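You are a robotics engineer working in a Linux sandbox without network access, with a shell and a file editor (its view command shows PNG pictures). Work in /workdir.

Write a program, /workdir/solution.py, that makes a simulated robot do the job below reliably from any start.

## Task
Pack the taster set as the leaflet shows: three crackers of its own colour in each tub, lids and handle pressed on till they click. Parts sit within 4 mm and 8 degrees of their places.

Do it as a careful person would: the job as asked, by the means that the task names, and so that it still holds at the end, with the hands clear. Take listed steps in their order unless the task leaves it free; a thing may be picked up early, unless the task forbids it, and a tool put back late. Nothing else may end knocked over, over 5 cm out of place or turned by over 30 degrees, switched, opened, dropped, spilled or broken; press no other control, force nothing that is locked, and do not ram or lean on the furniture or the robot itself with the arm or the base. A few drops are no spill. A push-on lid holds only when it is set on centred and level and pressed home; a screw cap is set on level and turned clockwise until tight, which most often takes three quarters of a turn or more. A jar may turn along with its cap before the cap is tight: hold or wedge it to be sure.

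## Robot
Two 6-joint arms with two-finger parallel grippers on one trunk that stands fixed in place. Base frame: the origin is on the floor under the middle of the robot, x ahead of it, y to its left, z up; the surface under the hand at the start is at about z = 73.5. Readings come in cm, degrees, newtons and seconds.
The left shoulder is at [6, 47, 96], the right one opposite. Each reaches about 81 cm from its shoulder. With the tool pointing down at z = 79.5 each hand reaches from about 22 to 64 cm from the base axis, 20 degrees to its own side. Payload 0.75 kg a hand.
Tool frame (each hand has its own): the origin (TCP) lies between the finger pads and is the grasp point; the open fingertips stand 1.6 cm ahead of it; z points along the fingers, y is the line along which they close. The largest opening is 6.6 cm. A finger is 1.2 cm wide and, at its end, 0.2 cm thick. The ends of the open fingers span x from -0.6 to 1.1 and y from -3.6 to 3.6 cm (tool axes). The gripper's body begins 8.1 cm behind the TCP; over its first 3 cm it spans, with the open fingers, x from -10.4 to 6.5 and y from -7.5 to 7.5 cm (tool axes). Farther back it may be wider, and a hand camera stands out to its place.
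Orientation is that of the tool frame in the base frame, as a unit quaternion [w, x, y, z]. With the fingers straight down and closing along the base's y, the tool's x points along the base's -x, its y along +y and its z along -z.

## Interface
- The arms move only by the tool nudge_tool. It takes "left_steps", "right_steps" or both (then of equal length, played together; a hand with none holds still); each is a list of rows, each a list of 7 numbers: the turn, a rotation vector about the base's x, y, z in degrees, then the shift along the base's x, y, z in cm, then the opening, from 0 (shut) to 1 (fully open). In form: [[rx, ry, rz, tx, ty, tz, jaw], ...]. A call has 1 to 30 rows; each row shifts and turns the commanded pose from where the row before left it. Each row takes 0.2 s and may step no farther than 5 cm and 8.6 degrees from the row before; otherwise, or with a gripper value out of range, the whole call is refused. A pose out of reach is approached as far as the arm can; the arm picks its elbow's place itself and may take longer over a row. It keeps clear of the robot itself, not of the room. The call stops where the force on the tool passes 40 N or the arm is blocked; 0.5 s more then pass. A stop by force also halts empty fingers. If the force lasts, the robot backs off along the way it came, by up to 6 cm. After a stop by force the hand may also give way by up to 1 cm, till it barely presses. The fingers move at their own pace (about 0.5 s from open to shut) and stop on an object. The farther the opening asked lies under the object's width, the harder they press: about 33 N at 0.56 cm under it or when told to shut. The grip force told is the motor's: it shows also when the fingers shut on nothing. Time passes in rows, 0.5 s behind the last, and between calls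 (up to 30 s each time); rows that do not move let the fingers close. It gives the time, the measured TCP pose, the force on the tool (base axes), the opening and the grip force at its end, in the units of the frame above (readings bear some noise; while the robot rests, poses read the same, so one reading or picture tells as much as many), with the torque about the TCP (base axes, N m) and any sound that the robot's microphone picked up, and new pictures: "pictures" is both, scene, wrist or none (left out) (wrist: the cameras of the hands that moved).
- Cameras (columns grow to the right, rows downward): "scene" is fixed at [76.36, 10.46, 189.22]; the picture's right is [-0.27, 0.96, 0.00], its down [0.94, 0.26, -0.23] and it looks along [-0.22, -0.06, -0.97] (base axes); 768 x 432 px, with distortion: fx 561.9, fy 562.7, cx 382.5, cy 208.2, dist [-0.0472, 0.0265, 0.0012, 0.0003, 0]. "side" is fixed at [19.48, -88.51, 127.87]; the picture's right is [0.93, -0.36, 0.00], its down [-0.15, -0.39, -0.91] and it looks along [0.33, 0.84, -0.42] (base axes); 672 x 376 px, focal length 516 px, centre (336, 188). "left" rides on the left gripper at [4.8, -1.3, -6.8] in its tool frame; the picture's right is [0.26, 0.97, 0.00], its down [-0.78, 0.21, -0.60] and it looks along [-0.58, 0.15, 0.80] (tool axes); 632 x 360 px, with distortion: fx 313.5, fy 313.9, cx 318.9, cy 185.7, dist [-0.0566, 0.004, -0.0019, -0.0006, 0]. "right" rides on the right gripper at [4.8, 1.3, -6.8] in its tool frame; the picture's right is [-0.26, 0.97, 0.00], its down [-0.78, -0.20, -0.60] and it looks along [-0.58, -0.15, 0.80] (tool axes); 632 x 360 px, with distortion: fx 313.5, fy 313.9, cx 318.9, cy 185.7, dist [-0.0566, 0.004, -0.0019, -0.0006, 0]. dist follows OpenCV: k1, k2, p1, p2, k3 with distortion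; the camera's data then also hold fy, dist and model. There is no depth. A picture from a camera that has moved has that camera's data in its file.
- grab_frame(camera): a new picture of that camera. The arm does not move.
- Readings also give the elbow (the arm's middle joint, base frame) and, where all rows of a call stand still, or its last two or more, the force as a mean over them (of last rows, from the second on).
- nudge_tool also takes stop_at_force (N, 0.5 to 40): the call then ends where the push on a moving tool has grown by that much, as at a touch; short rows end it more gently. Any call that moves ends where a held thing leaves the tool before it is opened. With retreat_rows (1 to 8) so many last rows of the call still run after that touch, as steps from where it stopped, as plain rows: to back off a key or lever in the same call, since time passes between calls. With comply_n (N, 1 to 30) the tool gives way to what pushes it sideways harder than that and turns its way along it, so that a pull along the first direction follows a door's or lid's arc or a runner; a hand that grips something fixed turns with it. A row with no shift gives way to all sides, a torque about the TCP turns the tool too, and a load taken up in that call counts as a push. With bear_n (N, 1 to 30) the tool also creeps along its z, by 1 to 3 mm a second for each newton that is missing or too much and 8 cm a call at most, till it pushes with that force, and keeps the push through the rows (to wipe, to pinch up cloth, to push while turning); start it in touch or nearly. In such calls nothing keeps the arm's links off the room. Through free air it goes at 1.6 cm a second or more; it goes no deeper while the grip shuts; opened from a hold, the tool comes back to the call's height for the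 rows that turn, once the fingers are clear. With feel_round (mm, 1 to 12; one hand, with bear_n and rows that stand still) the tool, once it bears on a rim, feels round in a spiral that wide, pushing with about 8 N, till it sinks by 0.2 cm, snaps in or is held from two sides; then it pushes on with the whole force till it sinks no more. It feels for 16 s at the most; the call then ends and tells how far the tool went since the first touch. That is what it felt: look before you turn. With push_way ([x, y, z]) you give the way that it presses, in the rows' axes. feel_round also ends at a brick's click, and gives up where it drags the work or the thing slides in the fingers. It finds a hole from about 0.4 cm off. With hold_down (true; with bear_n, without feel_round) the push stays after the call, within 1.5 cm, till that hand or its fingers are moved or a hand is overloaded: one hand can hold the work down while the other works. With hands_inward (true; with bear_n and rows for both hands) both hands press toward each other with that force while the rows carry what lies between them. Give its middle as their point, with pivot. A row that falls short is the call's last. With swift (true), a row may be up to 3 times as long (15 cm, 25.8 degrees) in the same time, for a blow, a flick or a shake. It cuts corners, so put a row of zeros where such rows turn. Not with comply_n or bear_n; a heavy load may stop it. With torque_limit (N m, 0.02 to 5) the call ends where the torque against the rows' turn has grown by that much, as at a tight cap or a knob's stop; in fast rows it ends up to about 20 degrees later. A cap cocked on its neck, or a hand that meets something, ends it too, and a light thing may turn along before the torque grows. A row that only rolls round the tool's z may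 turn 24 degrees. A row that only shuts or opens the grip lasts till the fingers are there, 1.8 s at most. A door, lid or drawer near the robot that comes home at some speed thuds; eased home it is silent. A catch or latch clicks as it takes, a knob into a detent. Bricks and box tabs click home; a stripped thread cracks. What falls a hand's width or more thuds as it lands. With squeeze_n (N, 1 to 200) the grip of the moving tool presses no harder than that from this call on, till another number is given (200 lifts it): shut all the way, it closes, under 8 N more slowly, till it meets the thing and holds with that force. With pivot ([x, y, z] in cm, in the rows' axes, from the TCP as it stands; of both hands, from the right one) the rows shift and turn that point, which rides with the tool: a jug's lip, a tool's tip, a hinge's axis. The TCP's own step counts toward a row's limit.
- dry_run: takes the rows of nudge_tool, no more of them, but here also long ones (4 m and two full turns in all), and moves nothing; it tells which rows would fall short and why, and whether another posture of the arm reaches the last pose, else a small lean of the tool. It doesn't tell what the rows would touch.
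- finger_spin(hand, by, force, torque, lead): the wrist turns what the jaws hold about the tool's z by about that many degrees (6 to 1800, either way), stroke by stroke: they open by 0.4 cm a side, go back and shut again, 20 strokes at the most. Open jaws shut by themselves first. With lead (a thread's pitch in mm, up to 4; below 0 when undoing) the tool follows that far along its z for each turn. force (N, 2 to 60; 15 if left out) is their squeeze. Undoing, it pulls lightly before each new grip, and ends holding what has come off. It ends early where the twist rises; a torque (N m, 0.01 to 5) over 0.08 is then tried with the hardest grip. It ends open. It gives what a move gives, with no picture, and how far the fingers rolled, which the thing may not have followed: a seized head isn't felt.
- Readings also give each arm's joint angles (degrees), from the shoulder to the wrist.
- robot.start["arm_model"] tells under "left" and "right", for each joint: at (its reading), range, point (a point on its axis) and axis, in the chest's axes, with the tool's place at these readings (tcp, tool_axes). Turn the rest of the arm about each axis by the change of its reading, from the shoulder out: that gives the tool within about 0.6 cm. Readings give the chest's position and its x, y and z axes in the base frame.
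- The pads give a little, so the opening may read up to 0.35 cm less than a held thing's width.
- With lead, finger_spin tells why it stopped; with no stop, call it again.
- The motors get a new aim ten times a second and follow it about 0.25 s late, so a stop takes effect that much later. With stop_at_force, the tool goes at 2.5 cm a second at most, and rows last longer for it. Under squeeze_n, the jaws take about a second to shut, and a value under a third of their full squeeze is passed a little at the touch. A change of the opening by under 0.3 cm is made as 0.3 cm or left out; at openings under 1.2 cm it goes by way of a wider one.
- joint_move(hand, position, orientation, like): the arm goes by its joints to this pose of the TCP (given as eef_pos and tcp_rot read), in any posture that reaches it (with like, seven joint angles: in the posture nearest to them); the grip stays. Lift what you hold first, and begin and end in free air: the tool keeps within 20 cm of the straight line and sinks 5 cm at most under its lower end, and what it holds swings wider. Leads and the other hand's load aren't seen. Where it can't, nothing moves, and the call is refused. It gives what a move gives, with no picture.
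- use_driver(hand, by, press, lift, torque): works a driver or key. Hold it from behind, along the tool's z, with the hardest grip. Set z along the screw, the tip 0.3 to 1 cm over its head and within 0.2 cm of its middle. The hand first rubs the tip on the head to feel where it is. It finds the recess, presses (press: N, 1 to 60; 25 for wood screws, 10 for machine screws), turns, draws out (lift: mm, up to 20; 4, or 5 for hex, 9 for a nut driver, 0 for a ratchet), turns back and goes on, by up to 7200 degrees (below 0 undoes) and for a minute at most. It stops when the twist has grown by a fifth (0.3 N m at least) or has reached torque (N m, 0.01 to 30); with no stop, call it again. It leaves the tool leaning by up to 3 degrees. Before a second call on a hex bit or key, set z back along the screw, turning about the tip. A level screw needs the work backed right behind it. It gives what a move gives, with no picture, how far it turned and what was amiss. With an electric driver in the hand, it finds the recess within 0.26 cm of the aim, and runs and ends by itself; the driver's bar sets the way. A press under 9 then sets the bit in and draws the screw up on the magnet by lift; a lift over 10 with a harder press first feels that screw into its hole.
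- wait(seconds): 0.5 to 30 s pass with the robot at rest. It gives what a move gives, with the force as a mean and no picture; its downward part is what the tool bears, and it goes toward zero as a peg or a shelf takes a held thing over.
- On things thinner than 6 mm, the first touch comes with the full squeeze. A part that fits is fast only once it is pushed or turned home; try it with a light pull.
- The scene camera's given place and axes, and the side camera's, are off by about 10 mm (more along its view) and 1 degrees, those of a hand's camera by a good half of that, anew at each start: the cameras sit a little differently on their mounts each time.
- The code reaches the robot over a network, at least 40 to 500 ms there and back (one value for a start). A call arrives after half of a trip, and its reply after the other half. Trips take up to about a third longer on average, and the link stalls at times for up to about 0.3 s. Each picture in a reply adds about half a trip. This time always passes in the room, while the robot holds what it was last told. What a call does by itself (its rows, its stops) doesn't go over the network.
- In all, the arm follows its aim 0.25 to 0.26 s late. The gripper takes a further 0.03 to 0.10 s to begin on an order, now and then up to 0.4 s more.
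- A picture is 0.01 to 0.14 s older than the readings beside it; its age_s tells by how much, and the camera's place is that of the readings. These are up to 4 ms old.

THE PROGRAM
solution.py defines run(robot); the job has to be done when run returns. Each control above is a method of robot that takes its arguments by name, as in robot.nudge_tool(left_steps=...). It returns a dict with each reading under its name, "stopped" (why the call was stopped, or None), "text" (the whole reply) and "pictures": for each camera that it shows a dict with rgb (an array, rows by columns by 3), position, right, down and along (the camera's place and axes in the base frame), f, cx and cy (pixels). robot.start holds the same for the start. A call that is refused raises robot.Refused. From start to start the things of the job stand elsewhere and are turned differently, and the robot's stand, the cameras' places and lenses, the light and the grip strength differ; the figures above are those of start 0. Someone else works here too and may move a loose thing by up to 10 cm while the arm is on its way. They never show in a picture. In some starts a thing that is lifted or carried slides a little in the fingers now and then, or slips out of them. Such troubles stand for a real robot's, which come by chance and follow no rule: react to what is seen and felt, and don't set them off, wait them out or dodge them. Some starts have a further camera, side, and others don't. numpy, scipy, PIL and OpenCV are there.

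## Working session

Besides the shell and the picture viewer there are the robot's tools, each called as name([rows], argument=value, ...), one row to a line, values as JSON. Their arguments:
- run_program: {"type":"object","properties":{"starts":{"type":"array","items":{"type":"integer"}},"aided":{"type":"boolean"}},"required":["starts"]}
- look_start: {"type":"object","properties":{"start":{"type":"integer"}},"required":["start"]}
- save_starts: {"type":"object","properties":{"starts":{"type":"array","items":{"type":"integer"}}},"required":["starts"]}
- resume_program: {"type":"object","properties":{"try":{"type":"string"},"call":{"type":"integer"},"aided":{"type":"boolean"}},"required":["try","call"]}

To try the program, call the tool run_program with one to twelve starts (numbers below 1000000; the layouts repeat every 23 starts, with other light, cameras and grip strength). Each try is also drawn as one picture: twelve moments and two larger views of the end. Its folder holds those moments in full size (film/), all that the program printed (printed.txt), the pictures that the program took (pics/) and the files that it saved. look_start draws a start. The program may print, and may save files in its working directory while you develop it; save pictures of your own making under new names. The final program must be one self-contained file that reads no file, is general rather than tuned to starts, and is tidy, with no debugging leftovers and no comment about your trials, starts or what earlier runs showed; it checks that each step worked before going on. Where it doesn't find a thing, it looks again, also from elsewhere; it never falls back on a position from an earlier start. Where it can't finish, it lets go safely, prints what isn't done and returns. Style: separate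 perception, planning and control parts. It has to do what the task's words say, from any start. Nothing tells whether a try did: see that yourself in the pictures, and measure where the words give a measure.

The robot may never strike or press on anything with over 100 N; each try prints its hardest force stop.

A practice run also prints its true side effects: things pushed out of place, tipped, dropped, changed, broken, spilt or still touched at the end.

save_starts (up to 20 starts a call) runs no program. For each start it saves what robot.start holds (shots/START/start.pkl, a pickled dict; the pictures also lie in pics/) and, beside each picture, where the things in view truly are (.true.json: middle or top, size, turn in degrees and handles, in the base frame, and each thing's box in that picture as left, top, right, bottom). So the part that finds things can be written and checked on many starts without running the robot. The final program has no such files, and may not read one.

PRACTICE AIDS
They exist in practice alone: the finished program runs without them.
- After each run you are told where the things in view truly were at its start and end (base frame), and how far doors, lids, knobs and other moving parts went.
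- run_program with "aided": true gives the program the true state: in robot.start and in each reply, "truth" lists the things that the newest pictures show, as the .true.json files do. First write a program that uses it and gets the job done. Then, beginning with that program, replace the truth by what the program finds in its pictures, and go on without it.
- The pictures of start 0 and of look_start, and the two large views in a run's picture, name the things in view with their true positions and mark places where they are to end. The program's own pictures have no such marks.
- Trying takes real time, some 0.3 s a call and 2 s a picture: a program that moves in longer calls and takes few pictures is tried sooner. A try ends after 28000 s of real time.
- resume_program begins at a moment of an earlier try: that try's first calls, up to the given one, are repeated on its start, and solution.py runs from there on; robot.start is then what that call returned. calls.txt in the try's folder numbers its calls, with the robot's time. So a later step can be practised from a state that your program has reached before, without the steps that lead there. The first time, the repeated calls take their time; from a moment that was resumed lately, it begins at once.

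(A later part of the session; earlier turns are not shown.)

```bash
cd /workdir && cat src/30_planning.py
```

```text
# ======================================================================================
# Planning: how to hold the hand, where to look from and which way to go
# ======================================================================================

def bearing(side, place):
    return np.arctan2(place[1] - SHOULDER[side][1], place[0] - SHOULDER[side][0])


def tool_axes(azimuth, lean):
    """The fingers point down and lean toward `azimuth`; they close level, across that way."""
    return about_z(azimuth) @ about_y(-lean) @ TOOL_DOWN


def azimuth_and_lean(tool):
    azimuth = np.arctan2(-tool[0, 1], tool[1, 1])
    return azimuth, np.arctan2(tool[:2, 2] @ [np.cos(azimuth), np.sin(azimuth)], -tool[2, 2])


def ahead_of(tool):
    """The level way in which the fingers point."""
    return about_z(azimuth_and_lean(tool)[0])[:, 0]


def reachable(side, tool, reach=57.5):
    q = joints_for(side, tool)
    return (22 < wrist_reach(side, tool) < reach and -60 * DEG < q[1] < 69.3 * DEG and abs(q[3]) < 125 * DEG
            and 12 * DEG < q[4] < 118 * DEG and abs(q[5]) < 160 * DEG)


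def strain(side, tool):
    """A cost for working at a pose: it grows near the end of the reach and with an odd wrist."""
    if not (reachable(side, tool, 59.3) and reachable(side, raised(tool, 6), 59.8)):
        return np.inf
    q = joints_for(side, tool)
    return (max(wrist_reach(side, tool) - 54.5, 0) ** 2 / 6 + (max(q[1] - 65 * DEG, 0) / DEG) ** 2
            + (max(28 * DEG - q[4], 0) / (10 * DEG)) ** 2 + (q[3] / (55 * DEG)) ** 2 + (q[5] / (100 * DEG)) ** 2)


def rest_pose(side):
    place = (28.0, 36.0 * OUTWARD[side], 103.0)
    return pose(place, tool_axes(bearing(side, place), 0.0))


# ---- Keeping clear of things ----
# An obstacle is an upright post on the table: x, y, radius and the z of its top.

ROBOT_FRONT = np.array([(11.0, y, 7.0, 86.0) for y in range(-42, 43, 6)])
UNSEEN_TABLE = np.array([(50.0, 0.0, 100.0, TABLE + 13)])
HAND_BLOCKS = (((-4, 4), (-7.5, 7.5), (-12, -8.1)), ((-10.4, -4), (-2.8, 2.8), (-15, -8.1)),
               ((3.5, 6.5), (-2.8, 2.8), (-9, -6)))


def posts(thing):
    feet = apply(thing.frame, np.outer(thing.shape[:, 0], [1, 0, 0]))
    return np.c_[feet[:, :2], thing.shape[:, 1], feet[:, 2] + thing.shape[:, 2]]


def obstacles(bench, without=(), low_clutter=True):
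    """All that is on the table.  Clutter is low, but for the leaflet that leans back behind the stand."""
    if bench.clutter is None:
        return UNSEEN_TABLE
    tops = np.zeros(len(bench.clutter))
    if bench.stand.frame is not None:
        along, ahead, _ = apply(inverse(bench.stand.frame), bench.clutter).T
        tops = np.clip(2 * (-ahead - STAND[1] - 2), 0, 26) * (np.abs(along) < 26)
    clutter = np.c_[bench.clutter[:, :2], np.ones(len(tops)), TABLE + np.maximum(tops, 2.1)]
    return np.vstack([posts(thing) for thing in bench.things if thing not in without]
                     + [clutter[low_clutter | (tops > 0)], ROBOT_FRONT])


def hand_points(opening):
    """Points on the fingers, body and camera of a hand, in tool axes."""
    depth = np.array([0, 1, 2, 3, 4.5, 6, 8])
    y = opening / 2 + TIP_THICKNESS + OUTER_EDGE[1] * depth
    fingers = [np.c_[x, side * y, TIP_Z - depth] for side in (-1, 1)
               for x in (TIP_FRONT + OUTER_EDGE[0] * depth, TIP_BACK + INNER_EDGE[0] * depth)]
    blocks = [list(itertools.product(*(np.linspace(low, high, int((high - low) / 2.7) + 2) for low, high in block)))
              for block in HAND_BLOCKS]
    return np.vstack(fingers + blocks)


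def beside(points, posts):
    """How far each point is from each post as seen from above."""
    return np.hypot(points[:, :1] - posts[:, 0], points[:, 1:2] - posts[:, 1]) - posts[:, 2]


def clearance(points, posts):
    return np.maximum(beside(points, posts), points[:, 2:] - posts[:, 3]).min(initial=10.0)


def crowding(points, posts, floor):
    """A cost for coming near obstacles."""
    room = clearance(points, posts)
    if room < 0.25 or points[:, 2].min() < floor + 0.15:
        return np.inf
    return 3 * max(1.5 - room, 0) ** 2


def lift_needed(points, posts, margin):
    """How far the points must rise to pass the table and the obstacles by a margin."""
    short = np.where(beside(points, posts) < margin, posts[:, 3] - points[:, 2:], -np.inf)
    return max(short.max(initial=-np.inf), TABLE - points[:, 2].min()) + margin


def sweep(side, start, goal):
    """Evenly spaced tool poses from start to goal, round the shoulder."""
    ends = np.array([start[:3, 3], goal[:3, 3]])
    radii = np.linalg.norm(ends[:, :2] - SHOULDER[side][:2], axis=1)
    bearings = [bearing(side, end) for end in ends]
    rolls = [wrap(azimuth_and_lean(tool)[0] - angle) for angle, tool in zip(bearings, (start, goal))]
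    first, last = (about_z(-angle - roll) @ tool[:3, :3] for angle, roll, tool in zip(bearings, rolls, (start, goal)))
    swing = turn_vector(last @ first.T)
    turning = abs(bearings[1] + rolls[1] - bearings[0] - rolls[0]) + np.linalg.norm(swing)
    tools = []
    for share in np.linspace(0, 1, int(max(np.linalg.norm(ends[1] - ends[0]) / 2.7, turning / (7.5 * DEG))) + 2):
        radius, angle, roll, z = (a + share * (b - a) for a, b in (radii, bearings, rolls, ends[:, 2]))
        place = np.r_[SHOULDER[side][:2] + radius * np.array([np.cos(angle), np.sin(angle)]), z]
        tools.append(pose(place, about_z(angle + roll) @ turn(swing * share) @ first))
    return tools


def route(side, start, goal, points, posts, margin=2.5):
    """Tool poses from start to goal: straight up, along above everything, straight down."""
    tools = sweep(side, start, goal)
    lifts = np.array([max(lift_needed(apply(tool, points), posts, margin), 0) for tool in tools])
    apart = np.abs(np.subtract.outer(*[np.arange(len(tools))] * 2))
    lifts = (lifts - 2.0 * np.maximum(apart - 1, 0)).max(1)
    tools = [raised(tool, lift) for tool, lift in zip(tools, lifts)]
    return tools[:1] * 2 * int(lifts[0] > 0.5) + tools[1:] + [tools[-1], goal] * int(lifts[-1] > 0)


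def smooth(side, tools):
    """Whether the arm can follow the poses without its wrist going straight and flipping over."""
    joints = np.array([joints_for(side, tool) for tool in tools])
    return joints[:, 4].min() > 9 * DEG and np.abs(np.diff(joints, axis=0)).max(initial=0) < 45 * DEG


def free_route(side, start, goal, points, posts):
    """A route for an empty hand; where need be it goes by way of an upright pose."""
    direct = route(side, start, goal, points, posts)
    if smooth(side, [start] + direct):
        return direct
    angle = bearing(side, (start[:3, 3] + goal[:3, 3]) / 2)
    midway = pose(SHOULDER[side] + 44 * about_z(angle)[:, 0] - 3 * UP, tool_axes(angle, 0.0))
    return route(side, start, midway, points, posts) + route(side, midway, goal, points, posts)


# ---- Choosing where to look from ----

def viewpoint(model, target, distance, azimuth, slant, roll=0.0):
    """The tool pose that shows `target` between the fingertips, from `slant` off the upright."""
    sight = unit(model.mount[:3, :3] @ [0, -0.17, 1])
    axes = tool_axes(azimuth, slant - np.arctan2(-sight[0], sight[2]))
    axes = turn(axes @ sight * roll) @ axes
    return pose(np.asarray(target) - axes @ (sight * distance + model.mount[:3, 3]), axes)


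def lookout(model, posts, target, distance, azimuth_deg, slant_deg, roll_deg=0):
    """The viewpoint nearest to the wanted one that the arm can reach and that keeps clear of things."""
    changes = itertools.product((0, 4, 8, 14, 22), (0, -15, 15, -30, 30), (0, 6, -6, 12, -12, 20, -20, 30))
    for farther, aside, flatter in sorted(changes, key=lambda change: np.linalg.norm(np.divide(change, (5, 15, 8)))):
        tool = viewpoint(model, target, distance + farther, bearing(model.side, target) + (azimuth_deg + aside) * DEG,
                         (slant_deg + flatter) * DEG, roll_deg * DEG)
        points = apply(tool, hand_points(FULL_OPENING))
        if reachable(model.side, tool) and clearance(points, posts) > 2.5 and points[:, 2].min() > TABLE + 3:
            return tool
    return None


def peek_pose(grasp, height=4.5):
    """A pose above and behind a grasp from which the camera sees the thing between the fingers."""
    back = min(height * np.tan(azimuth_and_lean(grasp)[1] + 15 * DEG), 6)
    return shifted(grasp, UP * height - ahead_of(grasp) * back)


def way_out(release):
    """The way on which open fingers leave a thing, to where the camera sees it between them."""
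    return [raised(release, 1.6), raised(release, 3.2), peek_pose(release, 5.5)]


def look_over_poses(model, release, seat, height):
    """Poses about `height` above a release from which the seat shows beside what the hand holds."""
    azimuth, lean = azimuth_and_lean(release)
    axes, camera = tool_axes(azimuth, min(lean, 12 * DEG)), model.mount[:3, 3]
    drop = release[2, 3] + height + (axes @ camera)[2] - seat[2, 3]
    sights = [axes @ [back, aside * np.sign(camera[1]), 1] for back, aside in ((-0.36, 0.22), (-0.25, 0.3), (-0.3, -0.5))]
    return [pose(seat[:3, 3] + sight * drop / sight[2] - axes @ camera, axes) for sight in sights]


# ---- Choosing a grasp ----

# The pads close at a height on the thing and a depth behind the fingertips; `hover` is how far
# above its grasp the hand is still clear of the thing.
Grip = namedtuple("Grip", "height depth opening squeeze widths hover most_lean")
GRIPS = {"carrier": Grip(1.5, 0.35, 6.6, 25, (5.4, 6.0), 2.5, 45),
         "tub": Grip(5.6, 0.7, 6.6, 12, (4.4, 5.2), 3.0, 56),
         "lid": Grip(0.6, 0.3, 6.6, 15, (5.3, 5.9), 2.0, 52),
         "cracker": Grip(0.6, 0.25, 4.2, 4, (2.6, 3.15), 2.2, 36),
         "press": Grip(1.0, 0.0, 0.0, 0, (0, 0), 0.7, 24),
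         "leg": Grip(4.5, 1.0, 4.5, 30, (0.5, 1.2), 0.0, 50),
         "handle": Grip(HANDLE_HEIGHT, 0.7, 4.0, 33, (1.1, 1.8), 2.5, 25)}
Plan = namedtuple("Plan", "cost side grasp release")
AZIMUTHS = np.arange(-72, 73, 12) * DEG


def grasp_pose(frame, grip, azimuth, lean):
    """The tool pose that grips a thing standing at `frame`."""
    axes = tool_axes(azimuth, lean)
    height = max(grip.height, 0.3 + grip.depth * np.cos(lean) + (TIP_FRONT - PAD_X) * abs(np.sin(lean)))
    return pose(apply(frame, UP * height) - axes @ [PAD_X - 0.08 * grip.depth, 0, TIP_Z - grip.depth], axes)


def costed(side, tools, opening, posts, floor=TABLE):
    """The tool poses that can be worked at, with their costs, the cheapest first."""
    points, usable = hand_points(opening), []
    for tool in tools:
        cost = strain(side, tool)
        if cost < np.inf:
            near = np.linalg.norm(posts[:, :2] - tool[:2, 3], axis=1) < 26
            cost += crowding(apply(tool, points), posts[near], floor)
        if cost < np.inf:
            usable.append((cost, tool))
    return sorted(usable, key=first)


def holds(side, frame, grip, lean, posts):
    """The ways to hold a round thing at `frame` with a given lean."""
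    tools = [grasp_pose(frame, grip, azimuth, lean) for azimuth in bearing(side, frame[:3, 3]) + AZIMUTHS]
    return costed(side, tools, grip.opening, posts, min(frame[2, 3], TABLE))


def has_moved(thing, before):
    """Whether a thing lies so far from its pose `before` that a grasp has to be planned anew."""
    axis = np.outer(thing.shape[:, 0], [1, 0, 0])
    return np.linalg.norm((apply(thing.frame, axis) - apply(before, axis))[:, :2], axis=1).max() > 1.2


def can_carry(side, grasp, release):
    return all(smooth(side, sweep(side, raised(grasp, height), raised(release, height))) for height in (3, 8))


def best_plan(plans):
    return next((plan for plan in sorted(plans, key=first) if can_carry(plan.side, plan.grasp, plan.release)), None)


def plan_transfer(bench, part, seat, host=None):
    """The hand and the poses that best take a round part to a seat, on or in the `host`.

    A part at the very end of the reach is gripped a little short of its middle.
    """
    grip, posts = GRIPS[part.kind], obstacles(bench, (part, host), low_clutter=False)

    def best_for(short):
        plans = []
        for side, lean in itertools.product(SIDES, np.arange(0, grip.most_lean + 1, 4) * DEG):
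            spot = shifted(part.frame, -short * about_z(bearing(side, part.frame[:3, 3]))[:, 0])
            grasps = holds(side, spot, grip, lean, posts)
            releases = holds(side, seat, grip, lean, posts) if grasps else []
            plans += [Plan(cost + more + (lean / (25 * DEG)) ** 2, side, grasp, release)
                      for (cost, grasp), (more, release) in itertools.product(grasps, releases)]
        return best_plan(plans)

    return best_for(0) or best_for(part.radius / 3)


def seating(tool, held, seat, spin=0.0):
    """The tool pose, turned by `spin` from `tool`, that stands a held round part upright on a seat."""
    return pose(seat[:3, 3], about_z(spin) @ righted(tool @ held)[:3, :3]) @ inverse(held)


def seatings(side, tool, held, seat):
    """The tool poses, all round, that stand a held thing upright on a seat."""
    spins = bearing(side, seat[:3, 3]) + AZIMUTHS - azimuth_and_lean(seating(tool, held, seat))[0]
    return [seating(tool, held, seat, spin) for spin in spins]


def plan_release(bench, part, side, tool, held, seat, host=None):
    """The pose at which a hand that holds a round part best puts it on a seat."""
    releases = costed(side, seatings(side, tool, held, seat), GRIPS[part.kind].opening,
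                      obstacles(bench, (part, host), low_clutter=False))
    return best_plan(Plan(cost, side, tool, release) for cost, release in releases)


def plan_press(bench, thing):
    """The hand and the pose with which shut fingertips best press on the middle of a thing's top."""
    top = apply(thing.frame, UP * thing.height)
    posts = obstacles(bench, [thing, bench.tubs.get(thing.colour)], low_clutter=False)
    plans = [Plan(cost + (lean / (10 * DEG)) ** 2, side, tool, tool)
             for side, lean in itertools.product(SIDES, np.arange(0, 25, 4) * DEG)
             for cost, tool in holds(side, pose(top - UP * GRIPS["press"].height), GRIPS["press"], lean, posts)]
    return min(plans, key=first, default=None)


def plan_set_aside(bench, thing, side, tool, held):
    """The pose at which a hand stands what it holds on a free part of the table, near where it was."""
    posts = obstacles(bench, bench.moving_with(thing))
    spots = np.array(list(itertools.product(range(30, 66, 3), range(-45, 46, 3), [TABLE])))
    spots = spots[beside(spots, posts).min(1) > thing.radius + 3.5]
    for spot in sorted(spots, key=lambda spot: np.linalg.norm(spot - thing.frame[:3, 3]) + (spot[0] - 42) ** 2 / 20):
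        releases = [release for release in seatings(side, tool, held, pose(spot))
                    if beside(apply(release @ held, thing.corners()), posts).min() > 2]
        plan = best_plan(Plan(cost, side, tool, release) for cost, release
                         in costed(side, releases, GRIPS[thing.kind].opening, posts, TABLE - 0.5) if cost < 6)
        if plan is not None:
            return plan
    return None


# ---- The carrier's place and the handle's way ----

WORK_PLACE = np.array([29.0, 3.0])


def at_work_place(carrier):
    x, y = carrier[:2, 3] - WORK_PLACE
    return -3.5 < x < 6 and abs(y) < 8 and abs(np.cos(heading(carrier))) < np.sin(20 * DEG)


def carrier_places(bench, xs, ys, yaws_deg):
    """The free ones of some places round the work place, with a cost for each, the cheapest first."""
    others = obstacles(bench, bench.moving_with(bench.carrier))
    corners, places = bench.carrier.corners(), []
    for x, y, yaw, end in itertools.product(xs, ys, yaws_deg, (-90, 90)):
        frame = standing(*(WORK_PLACE + (x, y)), (yaw + end) * DEG)
        room = beside(apply(frame, corners), others).min()
        if room > 1.2:
            places.append(((x / 3) ** 2 + (y / 4) ** 2 + (yaw / 10) ** 2 + max(4.5 - room, 0) ** 2 / 2, frame))
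    return sorted(places, key=first)


def plan_carrier(bench):
    """How to take the carrier by its middle socket to the work place, or else well toward it."""
    frame, grip = bench.carrier.frame, GRIPS["carrier"]
    posts = obstacles(bench, (bench.carrier, bench.tubs["orange"], bench.lids["orange"]), low_clutter=False)
    tools = [grasp_pose(frame, grip, heading(frame) + aside * DEG + end, lean * DEG) for end in (0, np.pi)
             for aside in range(-60, 61, 10) for lean in range(0, grip.most_lean + 1, 5)]
    grasps = [(cost + (azimuth_and_lean(grasp)[1] / (25 * DEG)) ** 2, side, grasp)
              for side in SIDES for cost, grasp in costed(side, tools, grip.opening, posts)]

    def best_for(places):
        return best_plan(Plan(cost + more + price, side, grasp, release)
                         for (cost, side, grasp), (price, place) in itertools.product(grasps, places)
                         for more, release in costed(side, [place @ inverse(frame) @ grasp], grip.opening, posts))

    return (best_for(carrier_places(bench, (-1.5, 0, 2, 4), (-6, -3, 0, 3, 6), (-12, 0, 12))[:24])
            or best_for(carrier_places(bench, range(4, 21, 4), range(-12, 13, 4), range(-80, 91, 20))[:120]))


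def bar_grasp(handle, end):
    """The tool pose that holds the handle by its bar, leaning toward one `end` of it."""
    grip = GRIPS["handle"]
    return handle @ grasp_pose(np.eye(4), grip, 0 if end > 0 else np.pi, grip.most_lean * DEG)


def plan_showing(bench, side, grasps):
    """With which of some costed grasps of its leg, and where, a hand best shows the handle to the other."""
    posts, end, plans = obstacles(bench, [bench.handle], low_clutter=False), OUTWARD[side], []
    for x, y, yaw in itertools.product((42, 45, 48), range(4, 21, 4), range(-60, 31, 15)):
        shown = standing(x, -end * y, (90 + end * yaw) * DEG, TABLE + 4)
        taking = strain(OTHER[side], bar_grasp(shown, end))
        if taking < np.inf and clearance(apply(shown, bench.handle.corners()), posts) > 1.8:
            for cost, grasp in grasps:
                plans += [Plan(cost + more + taking, side, grasp, release) for more, release
                          in costed(side, [shown @ inverse(bench.handle.frame) @ grasp], GRIPS["leg"].opening, posts)]
    return best_plan(plans)


def plan_handover(bench, sides=SIDES):
    """How one hand draws the handle by the leg on its side and shows the bar to the other hand."""
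    handle, grip, plans = bench.handle.frame, GRIPS["leg"], []
    posts = obstacles(bench, [bench.handle], low_clutter=False)
    for side in sides:
        end = OUTWARD[side]
        leg = handle @ pose((end * BOSS_X, 0, 0))
        tools = [grasp_pose(leg, grip, heading(handle) - end * angle * DEG + (end < 0) * np.pi, lean * DEG)
                 for angle in range(70, 151, 10) for lean in range(30, grip.most_lean + 1, 5)]
        plans.append(plan_showing(bench, side, costed(side, tools, grip.opening, posts)[:6]))
    return min(filter(None, plans), key=first, default=None)


def over_bosses(carrier, tool, held):
    """The pose nearest to `tool` that holds the handle's legs level with the mouths of their holes."""
    ends = [carrier @ pose(BOSS_TOP * UP, about_z(angle)) @ inverse(held) for angle in (0, np.pi)]
    return min(ends, key=lambda end: np.linalg.norm(difference(end, tool)[3:]))


# ---- The order of work ----

ATTEMPTS = 4


def next_part(bench):
    """The next part in the leaflet's order, or None when no more can be done.

    Tubs and lids go to the leftmost socket first, and a part that gave trouble waits for its fellows.
    A cracker that no search finds may have fallen into its tub, so the work goes on without it.
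    """
    colours = sorted(COLOURS, key=lambda colour: -bench.socket(colour)[1, 3])
    crackers = [cracker for cracker in bench.crackers if cracker.frame is not None or cracker.failures < 2]
    for stage in (map(bench.tubs.get, colours), crackers, map(bench.lids.get, colours), [bench.handle]):
        part = min((part for part in stage if not part.packed), key=lambda part: part.failures, default=None)
        if part is not None:
            return part if part.failures < ATTEMPTS else None
    return None
```

```bash
cd /workdir && cat src/50_job.py
```

```text
# ======================================================================================
# The job
# ======================================================================================

# Views are given by distance, then azimuth off the arm's bearing, slant and roll in degrees.
FIRST_CALIBRATION = ((34, 0, 40, 0), (34, 35, 35, 20), (34, -35, 45, -20), (33, 10, 22, -25), (36, -10, 55, 25))
CLOSE_CALIBRATION = ((28, 0, 20, 0), (26, 40, 35, 0), (26, -30, 40, 0))
SURVEY = {"left": (((42, 6), 38, -10, 45), ((62, 10), 40, 0, 45), ((65, 40), 38, 0, 36), ((48, 34), 36, 0, 22)),
          "right": (((52, -42), 38, -10, 45), ((68, -38), 36, 0, 42), ((66, -16), 38, 0, 45),
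                    ((48, -8), 38, 10, 50), ((50, -24), 38, 0, 50), ((38, -24), 34, -10, 22))}
SEARCH = {side: [((x, y * way), 30, azimuth * way, slant) for x, y, azimuth, slant in (
    (34, 48, 0, 10), (56, 50, 20, 35), (58, 24, -25, 35), (42, 14, 25, 30), (26, 4, -20, 25), (28, 22, 0, 15))]
    for side, way in OUTWARD.items()}
PEG_VIEWS = ((30, 25, 45), (30, 50, 35), (30, -50, 40))
PRESS_FORCES = (6, 12, 18, 24, 29, 33, 37, 40, 43, 46, 49, 52, 55)


class Worker:
    """Both hands and what is known of the table: getting about, picking up and putting down."""

    def __init__(self, robot):
        self.link = Link(robot)
        self.hands = {side: Hand(self.link, side) for side in SIDES}
        self.calibration = Calibration({side: hand.model for side, hand in self.hands.items()})
        self.bench = Bench()

    # ---- Getting about ----

    def outline(self, hand):
        """Points on a hand and its load, and the obstacles to them."""
        points = np.vstack([hand_points(hand.opening), apply(hand.held, hand.load.corners())])
        return points, obstacles(self.bench, self.bench.moving_with(hand.load))

    def way(self, hand, goal):
        """A hand's route to a pose, with what it holds."""
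        if hand.load is None:
            return free_route(hand.side, hand.pose, goal, hand_points(FULL_OPENING), obstacles(self.bench))
        return route(hand.side, hand.pose, goal, *self.outline(hand), 4.0 if hand.load.kind == "carrier" else 1.9)

    def made_clear(self, hand, tool):
        """The pose, raised if need be till the hand and its load are well above everything."""
        points, posts = self.outline(hand)
        return raised(tool, max(lift_needed(apply(tool, points), posts, 1.9), 0))

    def park(self, hand):
        if not hand.parked and hand.load is None:
            hand.jaw = 1.0
            hand.travel(self.way(hand, rest_pose(hand.side)))
            hand.parked = True

    def take_turn(self, side):
        """The hand of a side, with the other one out of its way."""
        self.park(self.hands[OTHER[side]])
        return self.hands[side]

    def holder(self, thing):
        return next((hand for hand in self.hands.values() if hand.load is thing), None)

    def look_from(self, hand, tool):
        return hand.look(self.way(hand, tool))

    def look_at(self, hand, target, *view):
        tool = lookout(hand.model, obstacles(self.bench), target, *view)
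        return self.look_from(hand, need(tool, "there is no place to look from"))

    # ---- Getting to know the arms and the table ----

    def get_ready(self):
        """Learns how the cameras sit and where the hands truly are, and takes stock of the table."""
        for hand in self.hands.values():
            self.learn_mount(hand)
        score, self.bench.carrier.frame = search_carrier([self.link.overhead_view()], WORK_AREA)
        if score < 0.4:
            score, self.bench.carrier.frame = search_carrier(self.survey(SURVEY), WORK_AREA)
        need(score > 0.4, "the carrier is not to be seen")
        views = []
        for side in SIDES:
            views += self.calibrate(side, FIRST_CALIBRATION) + self.survey(SURVEY, [side])
        for view in views:
            view.refresh()
        self.take_stock(views, {})

    def learn_mount(self, hand):
        """Finds how the camera sits on a hand, from wherever its fingers stand out well."""
        mount = find_mount(self.link.robot.start, hand.side)
        for shift in ((0, 0, 0), (12, 0, 0), (14, -12 * OUTWARD[hand.side], -4)):
            if mount is None:
                hand.jump(shifted(rest_pose(hand.side), shift))
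                hand.look()
                mount = find_mount(self.link.reply, hand.side)
        hand.model.mount = need(mount, f"the {hand.side} fingers are not to be seen")
        hand.jump(rest_pose(hand.side))

    def calibrate(self, side, wanted_views):
        """Looks at the carrier from several sides, to set an arm's readings right."""
        hand, bench, views, fits = self.take_turn(side), self.bench, [], 0
        for wanted in wanted_views:
            views.append(self.look_at(hand, bench.carrier.frame[:3, 3], *wanted))
            fit = locate_carrier(views[-1], bench.carrier.frame, bench.filled)
            if fit is not None and fit.agreeing > 100:
                self.calibration.add(views[-1], fit)
                bench.move(bench.carrier, self.calibration.carrier)
                fits += 1
        need(2 * fits > len(wanted_views), "the carrier is not where it was")
        return views

    def survey(self, wanted_views, sides=SIDES):
        """Pictures of the table, from those of the wanted views that can be had."""
        views = []
        for side in sides:
            hand, posts = self.take_turn(side), obstacles(self.bench)
            tools = [lookout(hand.model, posts, (*target, TABLE), *view) for target, *view in wanted_views[side]]
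            views += [self.look_from(hand, tool) for tool in tools if tool is not None]
        return views

    def take_stock(self, views, known):
        """Finds the loose things in the views; if one is missing, it looks from other places too."""
        self.bench.take_stock(views, known)
        if not self.bench.complete:
            self.bench.take_stock(views + self.survey(SEARCH), known)

    def see_carrier(self, view):
        """The carrier's pose as a view shows it; the bench takes note of it too."""
        fit = need(locate_carrier(view, self.bench.carrier.frame, self.bench.filled), "the carrier is not where it was")
        self.bench.move(self.bench.carrier, standing(*fit.frame[:2, 3], heading(fit.frame)))
        return fit.frame

    def see_tub(self, tub, view):
        tub.frame = need(locate_seated(view, tub, self.bench.socket(tub.colour)), f"the {tub} is not in its socket")
        return tub.frame

    def view_set(self):
        """Close pictures of the carrier and all that is in it, one by each hand."""
        return [self.look_at(self.take_turn(side), self.bench.carrier.frame[:3, 3] + 4 * UP, 28, 20 * OUTWARD[side], 35)
                for side in SIDES]

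    # ---- Picking up ----

    def pick_up(self, thing, make_plan, find):
        """Grips a thing as planned; `find(view)` checks its place on the way in.  Gives the hand and the plan."""
        grip = GRIPS[thing.kind]
        for _ in range(6):
            plan = need(make_plan(), f"there is no way to move the {thing}")
            hand, planned = self.take_turn(plan.side), thing.frame
            hand.jaw = 1.0
            find(self.look_from(hand, peek_pose(plan.grasp)))
            if has_moved(thing, planned):
                continue
            hand.jaw = grip.opening / FULL_OPENING
            hand.arrive(raised(shifted(plan.grasp, difference(thing.frame, planned)[:3]), grip.hover), 0.2)
            find(hand.look())
            if has_moved(thing, planned):
                continue
            grasp = shifted(plan.grasp, difference(thing.frame, planned)[:3])
            if gap(grasp, hand.pose) > 0.18:
                hand.arrive(raised(grasp, grip.hover), 0.15)
            hand.lower(grasp)
            hand.take(thing, grip)
            return hand, plan
        raise Trouble(f"the {thing} does not stay in its place")

    def pick_up_part(self, part, seat, host=None):
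        def find(view):
            part.frame = need(self.bench.find_again(view, part), f"the {part} is not where it was")

        need(part.frame, f"the {part} is not to be seen")
        return self.pick_up(part, partial(plan_transfer, self.bench, part, seat, host), find)[0]

    # ---- Putting down ----

    def see_load(self, hand, view):
        """Notes how the held part lies in the fingers, and says by how much that has changed."""
        part, before = hand.load, hand.held
        hand.held = need(locate_held([view], part, view.tool, before), f"the {part} is not to be seen in the hand")
        view.hide(apply(view.tool @ hand.held, part.corners()))
        return np.linalg.norm(apply(hand.held, part.corners()) - apply(before, part.corners()), axis=1).max()

    def look_over(self, hand, tools, find_seat):
        """Sees the held part and its seat in one picture, from the best of some poses that shows both."""
        tools = [self.made_clear(hand, tool) for tool in tools]
        costs = [round(tool[2, 3] - tools[0][2, 3]) + 9 * (not reachable(hand.side, tool, 59)) for tool in tools]
        for _, tool in sorted(zip(costs, tools), key=first):
            view = self.look_from(hand, tool)
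            try:
                self.see_load(hand, view)
                return find_seat(view)
            except Trouble as trouble:
                complaint = str(trouble)
        raise Trouble(complaint)

    def bring_over(self, hand, seat, find_seat, heights, host=None):
        """Carries the held part to just above its seat.  Gives the tool pose that seats it.

        `heights` are those for looking at the seat and for the last stop above it.
        """
        part = hand.load
        for _ in range(5):
            plan = need(plan_release(self.bench, part, hand.side, hand.pose, hand.held, seat, host),
                        f"there is no way to put the {part} in its place")
            seat = self.look_over(hand, look_over_poses(hand.model, plan.release, seat, heights[0]), find_seat)
            tool = seating(plan.release, hand.held, seat)
            change = difference(tool, plan.release)
            if np.linalg.norm(change[:3]) < 1.5 and np.linalg.norm(change[3:]) < 6 * DEG:
                hand.travel(self.way(hand, raised(tool, heights[1] + 1.8)))
                hand.arrive(raised(tool, heights[1]), 0.1, [hand.held[:3, 3]])
                if self.see_load(hand, hand.look()) < 0.35:
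                    return tool
        raise Trouble(f"the {part} does not come to rest over its place")

    def stand_on_table(self, hand, tool):
        """Lowers what the hand holds onto the table, where the tool pose has it stand, and lets go."""
        thing, frame = hand.load, tool @ hand.held
        hand.travel(self.way(hand, raised(tool, 3)))
        hand.arrive(raised(tool, 1.0), 0.4)
        hand.move(raised(tool, -0.2), speed=0.4)
        hand.let_go(GRIPS[thing.kind].opening)
        self.bench.move(thing, standing(*frame[:2, 3], heading(frame)))

    def set_aside(self, hand):
        """Stands what a hand holds on a free part of the table."""
        thing = hand.load
        hand.rise_to(TABLE + 12)
        if thing.kind in LOOKS:
            view = hand.look()
            hand.held = any_of([locate_held([view], thing, view.tool, hand.held), hand.held])
        plan = need(plan_set_aside(self.bench, thing, hand.side, hand.pose, hand.held),
                    f"there is no room to put the {thing} down")
        hand.travel(self.way(hand, raised(plan.release, 6)))
        self.stand_on_table(hand, plan.release)

    def free(self, hand):
        """Gets rid of a hand's load, safely, and parks the hand."""
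        if hand.load is not None and hand.load.packed:
            hand.let_go(GRIPS[hand.load.kind].opening)
        if hand.load is not None:
            self.set_aside(hand)
        if not hand.parked:
            hand.rise_to(min(hand.pose[2, 3] + 3, TABLE + 18))
            self.park(hand)
            hand.jump(rest_pose(hand.side))

    def recover(self):
        """Frees the hands and takes stock of the table anew.  A hand that has the handle keeps it."""
        bench = self.bench
        keeper = None if bench.handle.packed else self.holder(bench.handle)
        for hand in self.hands.values():
            if hand is not keeper:
                self.free(hand)
        if keeper is not None:
            keeper.rise_to(min(keeper.pose[2, 3] + 3, TABLE + 18))
            return
        views = self.survey(SURVEY)
        score, carrier = search_carrier(views, WORK_AREA, bench.carrier.frame if bench.filled else None)
        need(score > 0.3, "the carrier is not to be seen")
        bench.move(bench.carrier, carrier)
        close = self.view_set()
        self.see_carrier(close[-1])
        self.take_stock(views + close, bench.check_sockets(close))


class Packer(Worker):
    """The leaflet's steps.  Each can be tried again after `recover`."""

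    def fetch_carrier(self):
        """Brings the carrier to where both hands work best on it, as soon as there is a way."""
        carrier = self.bench.carrier
        for _ in range(3):
            if at_work_place(carrier.frame) or plan_carrier(self.bench) is None:
                break
            hand, plan = self.pick_up(carrier, partial(plan_carrier, self.bench), self.see_carrier)
            self.stand_on_table(hand, plan.release)
            self.see_carrier(self.look_at(hand, carrier.frame[:3, 3], 30, 0, 30))
        if at_work_place(carrier.frame) and not at_work_place(self.calibration.carrier):
            for hand in sorted(self.hands.values(), key=lambda hand: hand.parked):
                self.calibrate(hand.side, CLOSE_CALIBRATION)

    def seat_tub(self, tub):
        def find_socket(view):
            return self.see_carrier(view) @ pose((SOCKET_X[tub.colour], 0, PLATE[2]))

        hand = self.pick_up_part(tub, self.bench.socket(tub.colour))
        for _ in range(4):
            tool = self.bring_over(hand, self.bench.socket(tub.colour), find_socket, (4, 2.2))
            hand.move(raised(tool, 0.9), speed=0.5)
            if hand.pose[2, 3] < tool[2, 3] + 1.35:
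                hand.move(raised(tool, -0.1), speed=0.5)
                self.see_load(hand, hand.look())
                off = difference(hand.pose @ hand.held, tool @ hand.held)
                if np.linalg.norm(off[:3]) < 0.7 and tilt(hand.pose @ hand.held) < 7 * DEG:
                    break
            hand.move(raised(tool, 3.5), speed=1)
        else:
            raise Trouble(f"the {tub} does not go into its socket")
        hand.let_go(6.0)
        tub.frame = self.bench.socket(tub.colour)
        self.see_tub(tub, hand.look(way_out(tool)))
        tub.packed = True

    def drop_in_cracker(self, cracker):
        """Lets a cracker go in its tub's mouth; the fingers then close in, to be sure that it is gone."""
        tub = self.bench.tubs[cracker.colour]
        hand = self.pick_up_part(cracker, tub.frame @ CRACKER_IN_MOUTH, tub)
        tool = self.bring_over(hand, tub.frame @ CRACKER_IN_MOUTH,
                               lambda view: self.see_tub(tub, view) @ CRACKER_IN_MOUTH, (2.7, 0.9), tub)
        hand.move(tool, speed=0.5)
        held = hand.held
        hand.let_go(hand.opening + 0.45)
        hand.set_jaws(2.0)
        if hand.opening > 2.45:
            hand.load, hand.held = cracker, held
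            raise Trouble(f"the {cracker} does not fall into its tub")
        cracker.frame, cracker.packed = tub.frame, True
        hand.rise_to(tool[2, 3] + 2.5)
        hand.jaw = 1.0
        self.see_tub(tub, hand.look(way_out(tool)[1:]))

    def press_home(self, thing):
        """Presses on the top of a lid or the handle, with shut fingers, till it clicks."""
        clicks, fingertips = self.link.clicks, (PAD_X, 0, TIP_Z)
        plan = need(plan_press(self.bench, thing), f"there is no way to press on the {thing}")
        hand = self.take_turn(plan.side)
        hand.jaw = 0.0
        hand.travel(self.way(hand, raised(plan.grasp, 3)))
        hand.arrive(raised(plan.grasp, 0.7), 0.15, [fingertips])
        hand.press(plan.grasp, fingertips, PRESS_FORCES)
        hand.move(raised(plan.grasp, 4), speed=2)
        hand.jaw = 1.0
        need(self.link.clicks > clicks, f"the {thing} does not click")

    def press_on_lid(self, lid):
        tub, clicks = self.bench.tubs[lid.colour], self.link.clicks
        hand = self.pick_up_part(lid, tub.frame @ LID_ON_TUB, tub)
        tool = self.bring_over(hand, tub.frame @ LID_ON_TUB, lambda view: self.see_tub(tub, view) @ LID_ON_TUB,
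                               (4, 1.25), tub)
        need(hand.press(tool, hand.held[:3, 3], [3]) < 0.45, f"the {lid} does not go onto its tub")
        hand.let_go(FULL_OPENING)
        lid.frame = tub.frame @ LID_ON_TUB
        view = hand.look(way_out(tool))
        if self.link.clicks == clicks:
            laid = need(locate_on_tub(view, lid, tub.frame), f"the {lid} does not lie on its tub")
            need(gap(laid, tub.frame) < 0.6 and tilt(laid) < 6 * DEG, f"the {lid} lies askew on its tub")
            self.press_home(lid)
        lid.packed = True

    def draw_handle(self):
        """Takes the handle out of its stand by a leg."""
        bench, handle, grip = self.bench, self.bench.handle, GRIPS["leg"]
        handle.frame = raised(need(bench.stand.frame, "the handle's stand is not to be seen"), HANDLE_IN_STAND)
        hand = self.take_turn(need(plan_handover(bench), "there is no way to draw the handle").side)
        views = [self.look_at(hand, apply(handle.frame, (0, 0, 4)), 32, 10 * OUTWARD[hand.side], 50)]
        score, stand = search_stand(views, around(bench.stand.frame, 13))
        if score > 0.5:
            bench.stand.frame, handle.frame = stand, raised(stand, HANDLE_IN_STAND)
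        views.append(self.look_at(hand, apply(handle.frame, (9 * OUTWARD[hand.side], 0, 4)), 24, 0, 55))
        handle.frame = need(locate_standing_handle(views, handle.frame, 1.0), "the handle is not in its stand")
        plan = need(plan_handover(bench, [hand.side]), "there is no way to draw the handle")
        hand.jaw = grip.opening / FULL_OPENING
        hand.travel(self.way(hand, shifted(plan.grasp, 2 * UP - 5 * ahead_of(plan.grasp))))
        hand.arrive(plan.grasp, 0.15)
        hand.take(handle, grip)
        hand.shift(4.5 * UP, speed=0.5)

    def hand_over_handle(self, giver):
        """Holds the handle out by its leg, and takes it by the bar with the other hand."""
        handle, grip, hand = self.bench.handle, GRIPS["handle"], self.hands[OTHER[giver.side]]
        handle.frame = giver.pose @ giver.held
        plan = need(plan_showing(self.bench, giver.side, [(0, giver.pose)]), "there is no way to hand the handle over")
        giver.travel(self.way(giver, plan.release))
        giver.arrive(plan.release, 0.5)
        handle.frame = giver.pose @ giver.held
        view = self.look_at(hand, apply(handle.frame, (0, 0, 8)), 24, -10 * OUTWARD[giver.side], 25)
        giver.held = need(locate_held([view], handle, giver.pose, giver.held), "the handle is not to be seen in the hand")
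        handle.frame = giver.pose @ giver.held
        need(tilt(handle.frame) < 12 * DEG, "the handle has turned in the fingers")
        grasp = bar_grasp(handle.frame, OUTWARD[giver.side])
        hand.jaw = grip.opening / FULL_OPENING
        hand.move(raised(grasp, 5))
        hand.arrive(grasp, 0.12)
        hand.take(handle, grip)
        giver.let_go(5)
        giver.shift(-5.5 * ahead_of(giver.pose), speed=2)
        self.park(giver)

    def see_handle(self, hand):
        """The other hand looks how the handle hangs over the carrier.  Gives the tool pose that starts it in."""
        bench, watcher, views, tools = self.bench, self.hands[OTHER[hand.side]], [], []
        bench.handle.frame = hand.pose @ hand.held
        target = bench.carrier.frame[:3, 3] + (0, 3 * OUTWARD[watcher.side], 4.5)
        for distance, azimuth, slant in PEG_VIEWS:
            views.append(self.look_at(watcher, target, distance, azimuth * OUTWARD[watcher.side], slant))
            tools.append(hand.pose)
        self.see_carrier(views[0])
        carrier, held = locate_over_carrier(views, tools, bench, hand.held)
        hand.held = need(held, "the handle is not to be seen over the carrier")
        return over_bosses(carrier, hand.pose, hand.held)

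    def press_in_handle(self, hand):
        """Sets the handle's legs into their holes and presses on it, still holding its bar."""
        handle, clicks = self.bench.handle, self.link.clicks
        tool = over_bosses(self.bench.carrier.frame, hand.pose, hand.held)
        for _ in range(4):
            hand.travel(self.way(hand, raised(tool, 1.5)))
            hand.arrive(raised(tool, 1.5), 0.3, apply(hand.held, PEGS))
            before, tool = tool, self.see_handle(hand)
            if gap(tool, before) < 1.0 and np.linalg.norm(difference(tool, before)[3:]) < 4 * DEG:
                break
        else:
            raise Trouble("the handle does not come to rest over the carrier")
        hand.arrive(raised(tool, 0.35), 0.1, apply(hand.held, PEGS))
        home = raised(tool, PLATE[2] - BOSS_TOP)
        seat = home @ hand.held
        hand.press(home, hand.held[:3, 3], (0, *PRESS_FORCES))
        if self.link.clicks == clicks:
            self.see_handle(hand)
            misses = apply(hand.pose @ hand.held, PEGS) - apply(seat, PEGS)
            need(np.linalg.norm(misses, axis=1).max() < 0.8, "the handle does not go into its holes")
        handle.frame, handle.packed = seat, self.link.clicks > clicks
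        hand.let_go(GRIPS["handle"].opening)
        hand.rise_to(hand.pose[2, 3] + 5)

    def fit_handle(self, handle):
        """Goes on with the handle from wherever it now is."""
        if self.holder(handle) is None and (handle.frame is None or gap(handle.frame, self.bench.carrier.frame) > 1):
            self.draw_handle()
        if self.holder(handle) is not None and abs(inverse(self.holder(handle).held)[0, 3]) > BOSS_X / 2:
            self.hand_over_handle(self.holder(handle))
        if self.holder(handle) is not None:
            self.press_in_handle(self.holder(handle))
        if not handle.packed:
            self.press_home(handle)
            handle.packed = True

    def pack(self, part):
        if self.holder(part) is None:
            self.fetch_carrier()
        {"tub": self.seat_tub, "cracker": self.drop_in_cracker, "lid": self.press_on_lid,
         "handle": self.fit_handle}[part.kind](part)

    def step(self, part):
        """Packs a part or, failing that, gets ready for another try.  Says whether the work can go on."""
        clicks = self.link.clicks
        if attempt(f"Packing the {part}", partial(self.pack, part)):
            return True
        part.failures += 1
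        part.packed |= part.kind in ("lid", "handle") and self.link.clicks > clicks
        return attempt("Taking stock", self.recover, ATTEMPTS)

    def inspect(self):
        """Checks that the lids and the handle, which have clicked, are seen in their places."""
        bench, views = self.bench, self.view_set()
        for colour, lid in bench.lids.items():
            need(any_of(locate_on_tub(view, lid, bench.socket(colour)) for view in views), f"the {lid} is not to be seen")
        need(locate_standing_handle(views, bench.handle.frame, BOSS_TOP - PLATE[2]), "the handle is not to be seen")

    def finish(self):
        """Leaves the hands empty and clear, and tells how far the job has got."""
        left = [str(part) for part in (*self.bench.parts, self.bench.handle) if not part.packed]
        sound = not left and attempt("Checking the set", self.inspect, 2)
        for hand in sorted(self.hands.values(), key=lambda hand: hand.load is not None):
            attempt(f"Clearing the {hand.side} hand", partial(self.free, hand), ATTEMPTS)
        if left:
            print(f"Not done. Not packed: {', '.join(left)}.")
        else:
            print("The taster set is packed." if sound else "All parts went in, but the last look does not confirm it.")


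def attempt(name, action, tries=1):
    """Says whether an action goes through in so many tries, and prints what gets in its way."""
    for _ in range(tries):
        try:
            action()
            return True
        except Trouble as trouble:
            print(f"{name}: {trouble}.")
    return False


def run(robot):
    packer = Packer(robot)
    going = attempt("Getting ready", packer.get_ready, ATTEMPTS)
    while going and (part := next_part(packer.bench)) is not None:
        going = packer.step(part)
    packer.finish()
```

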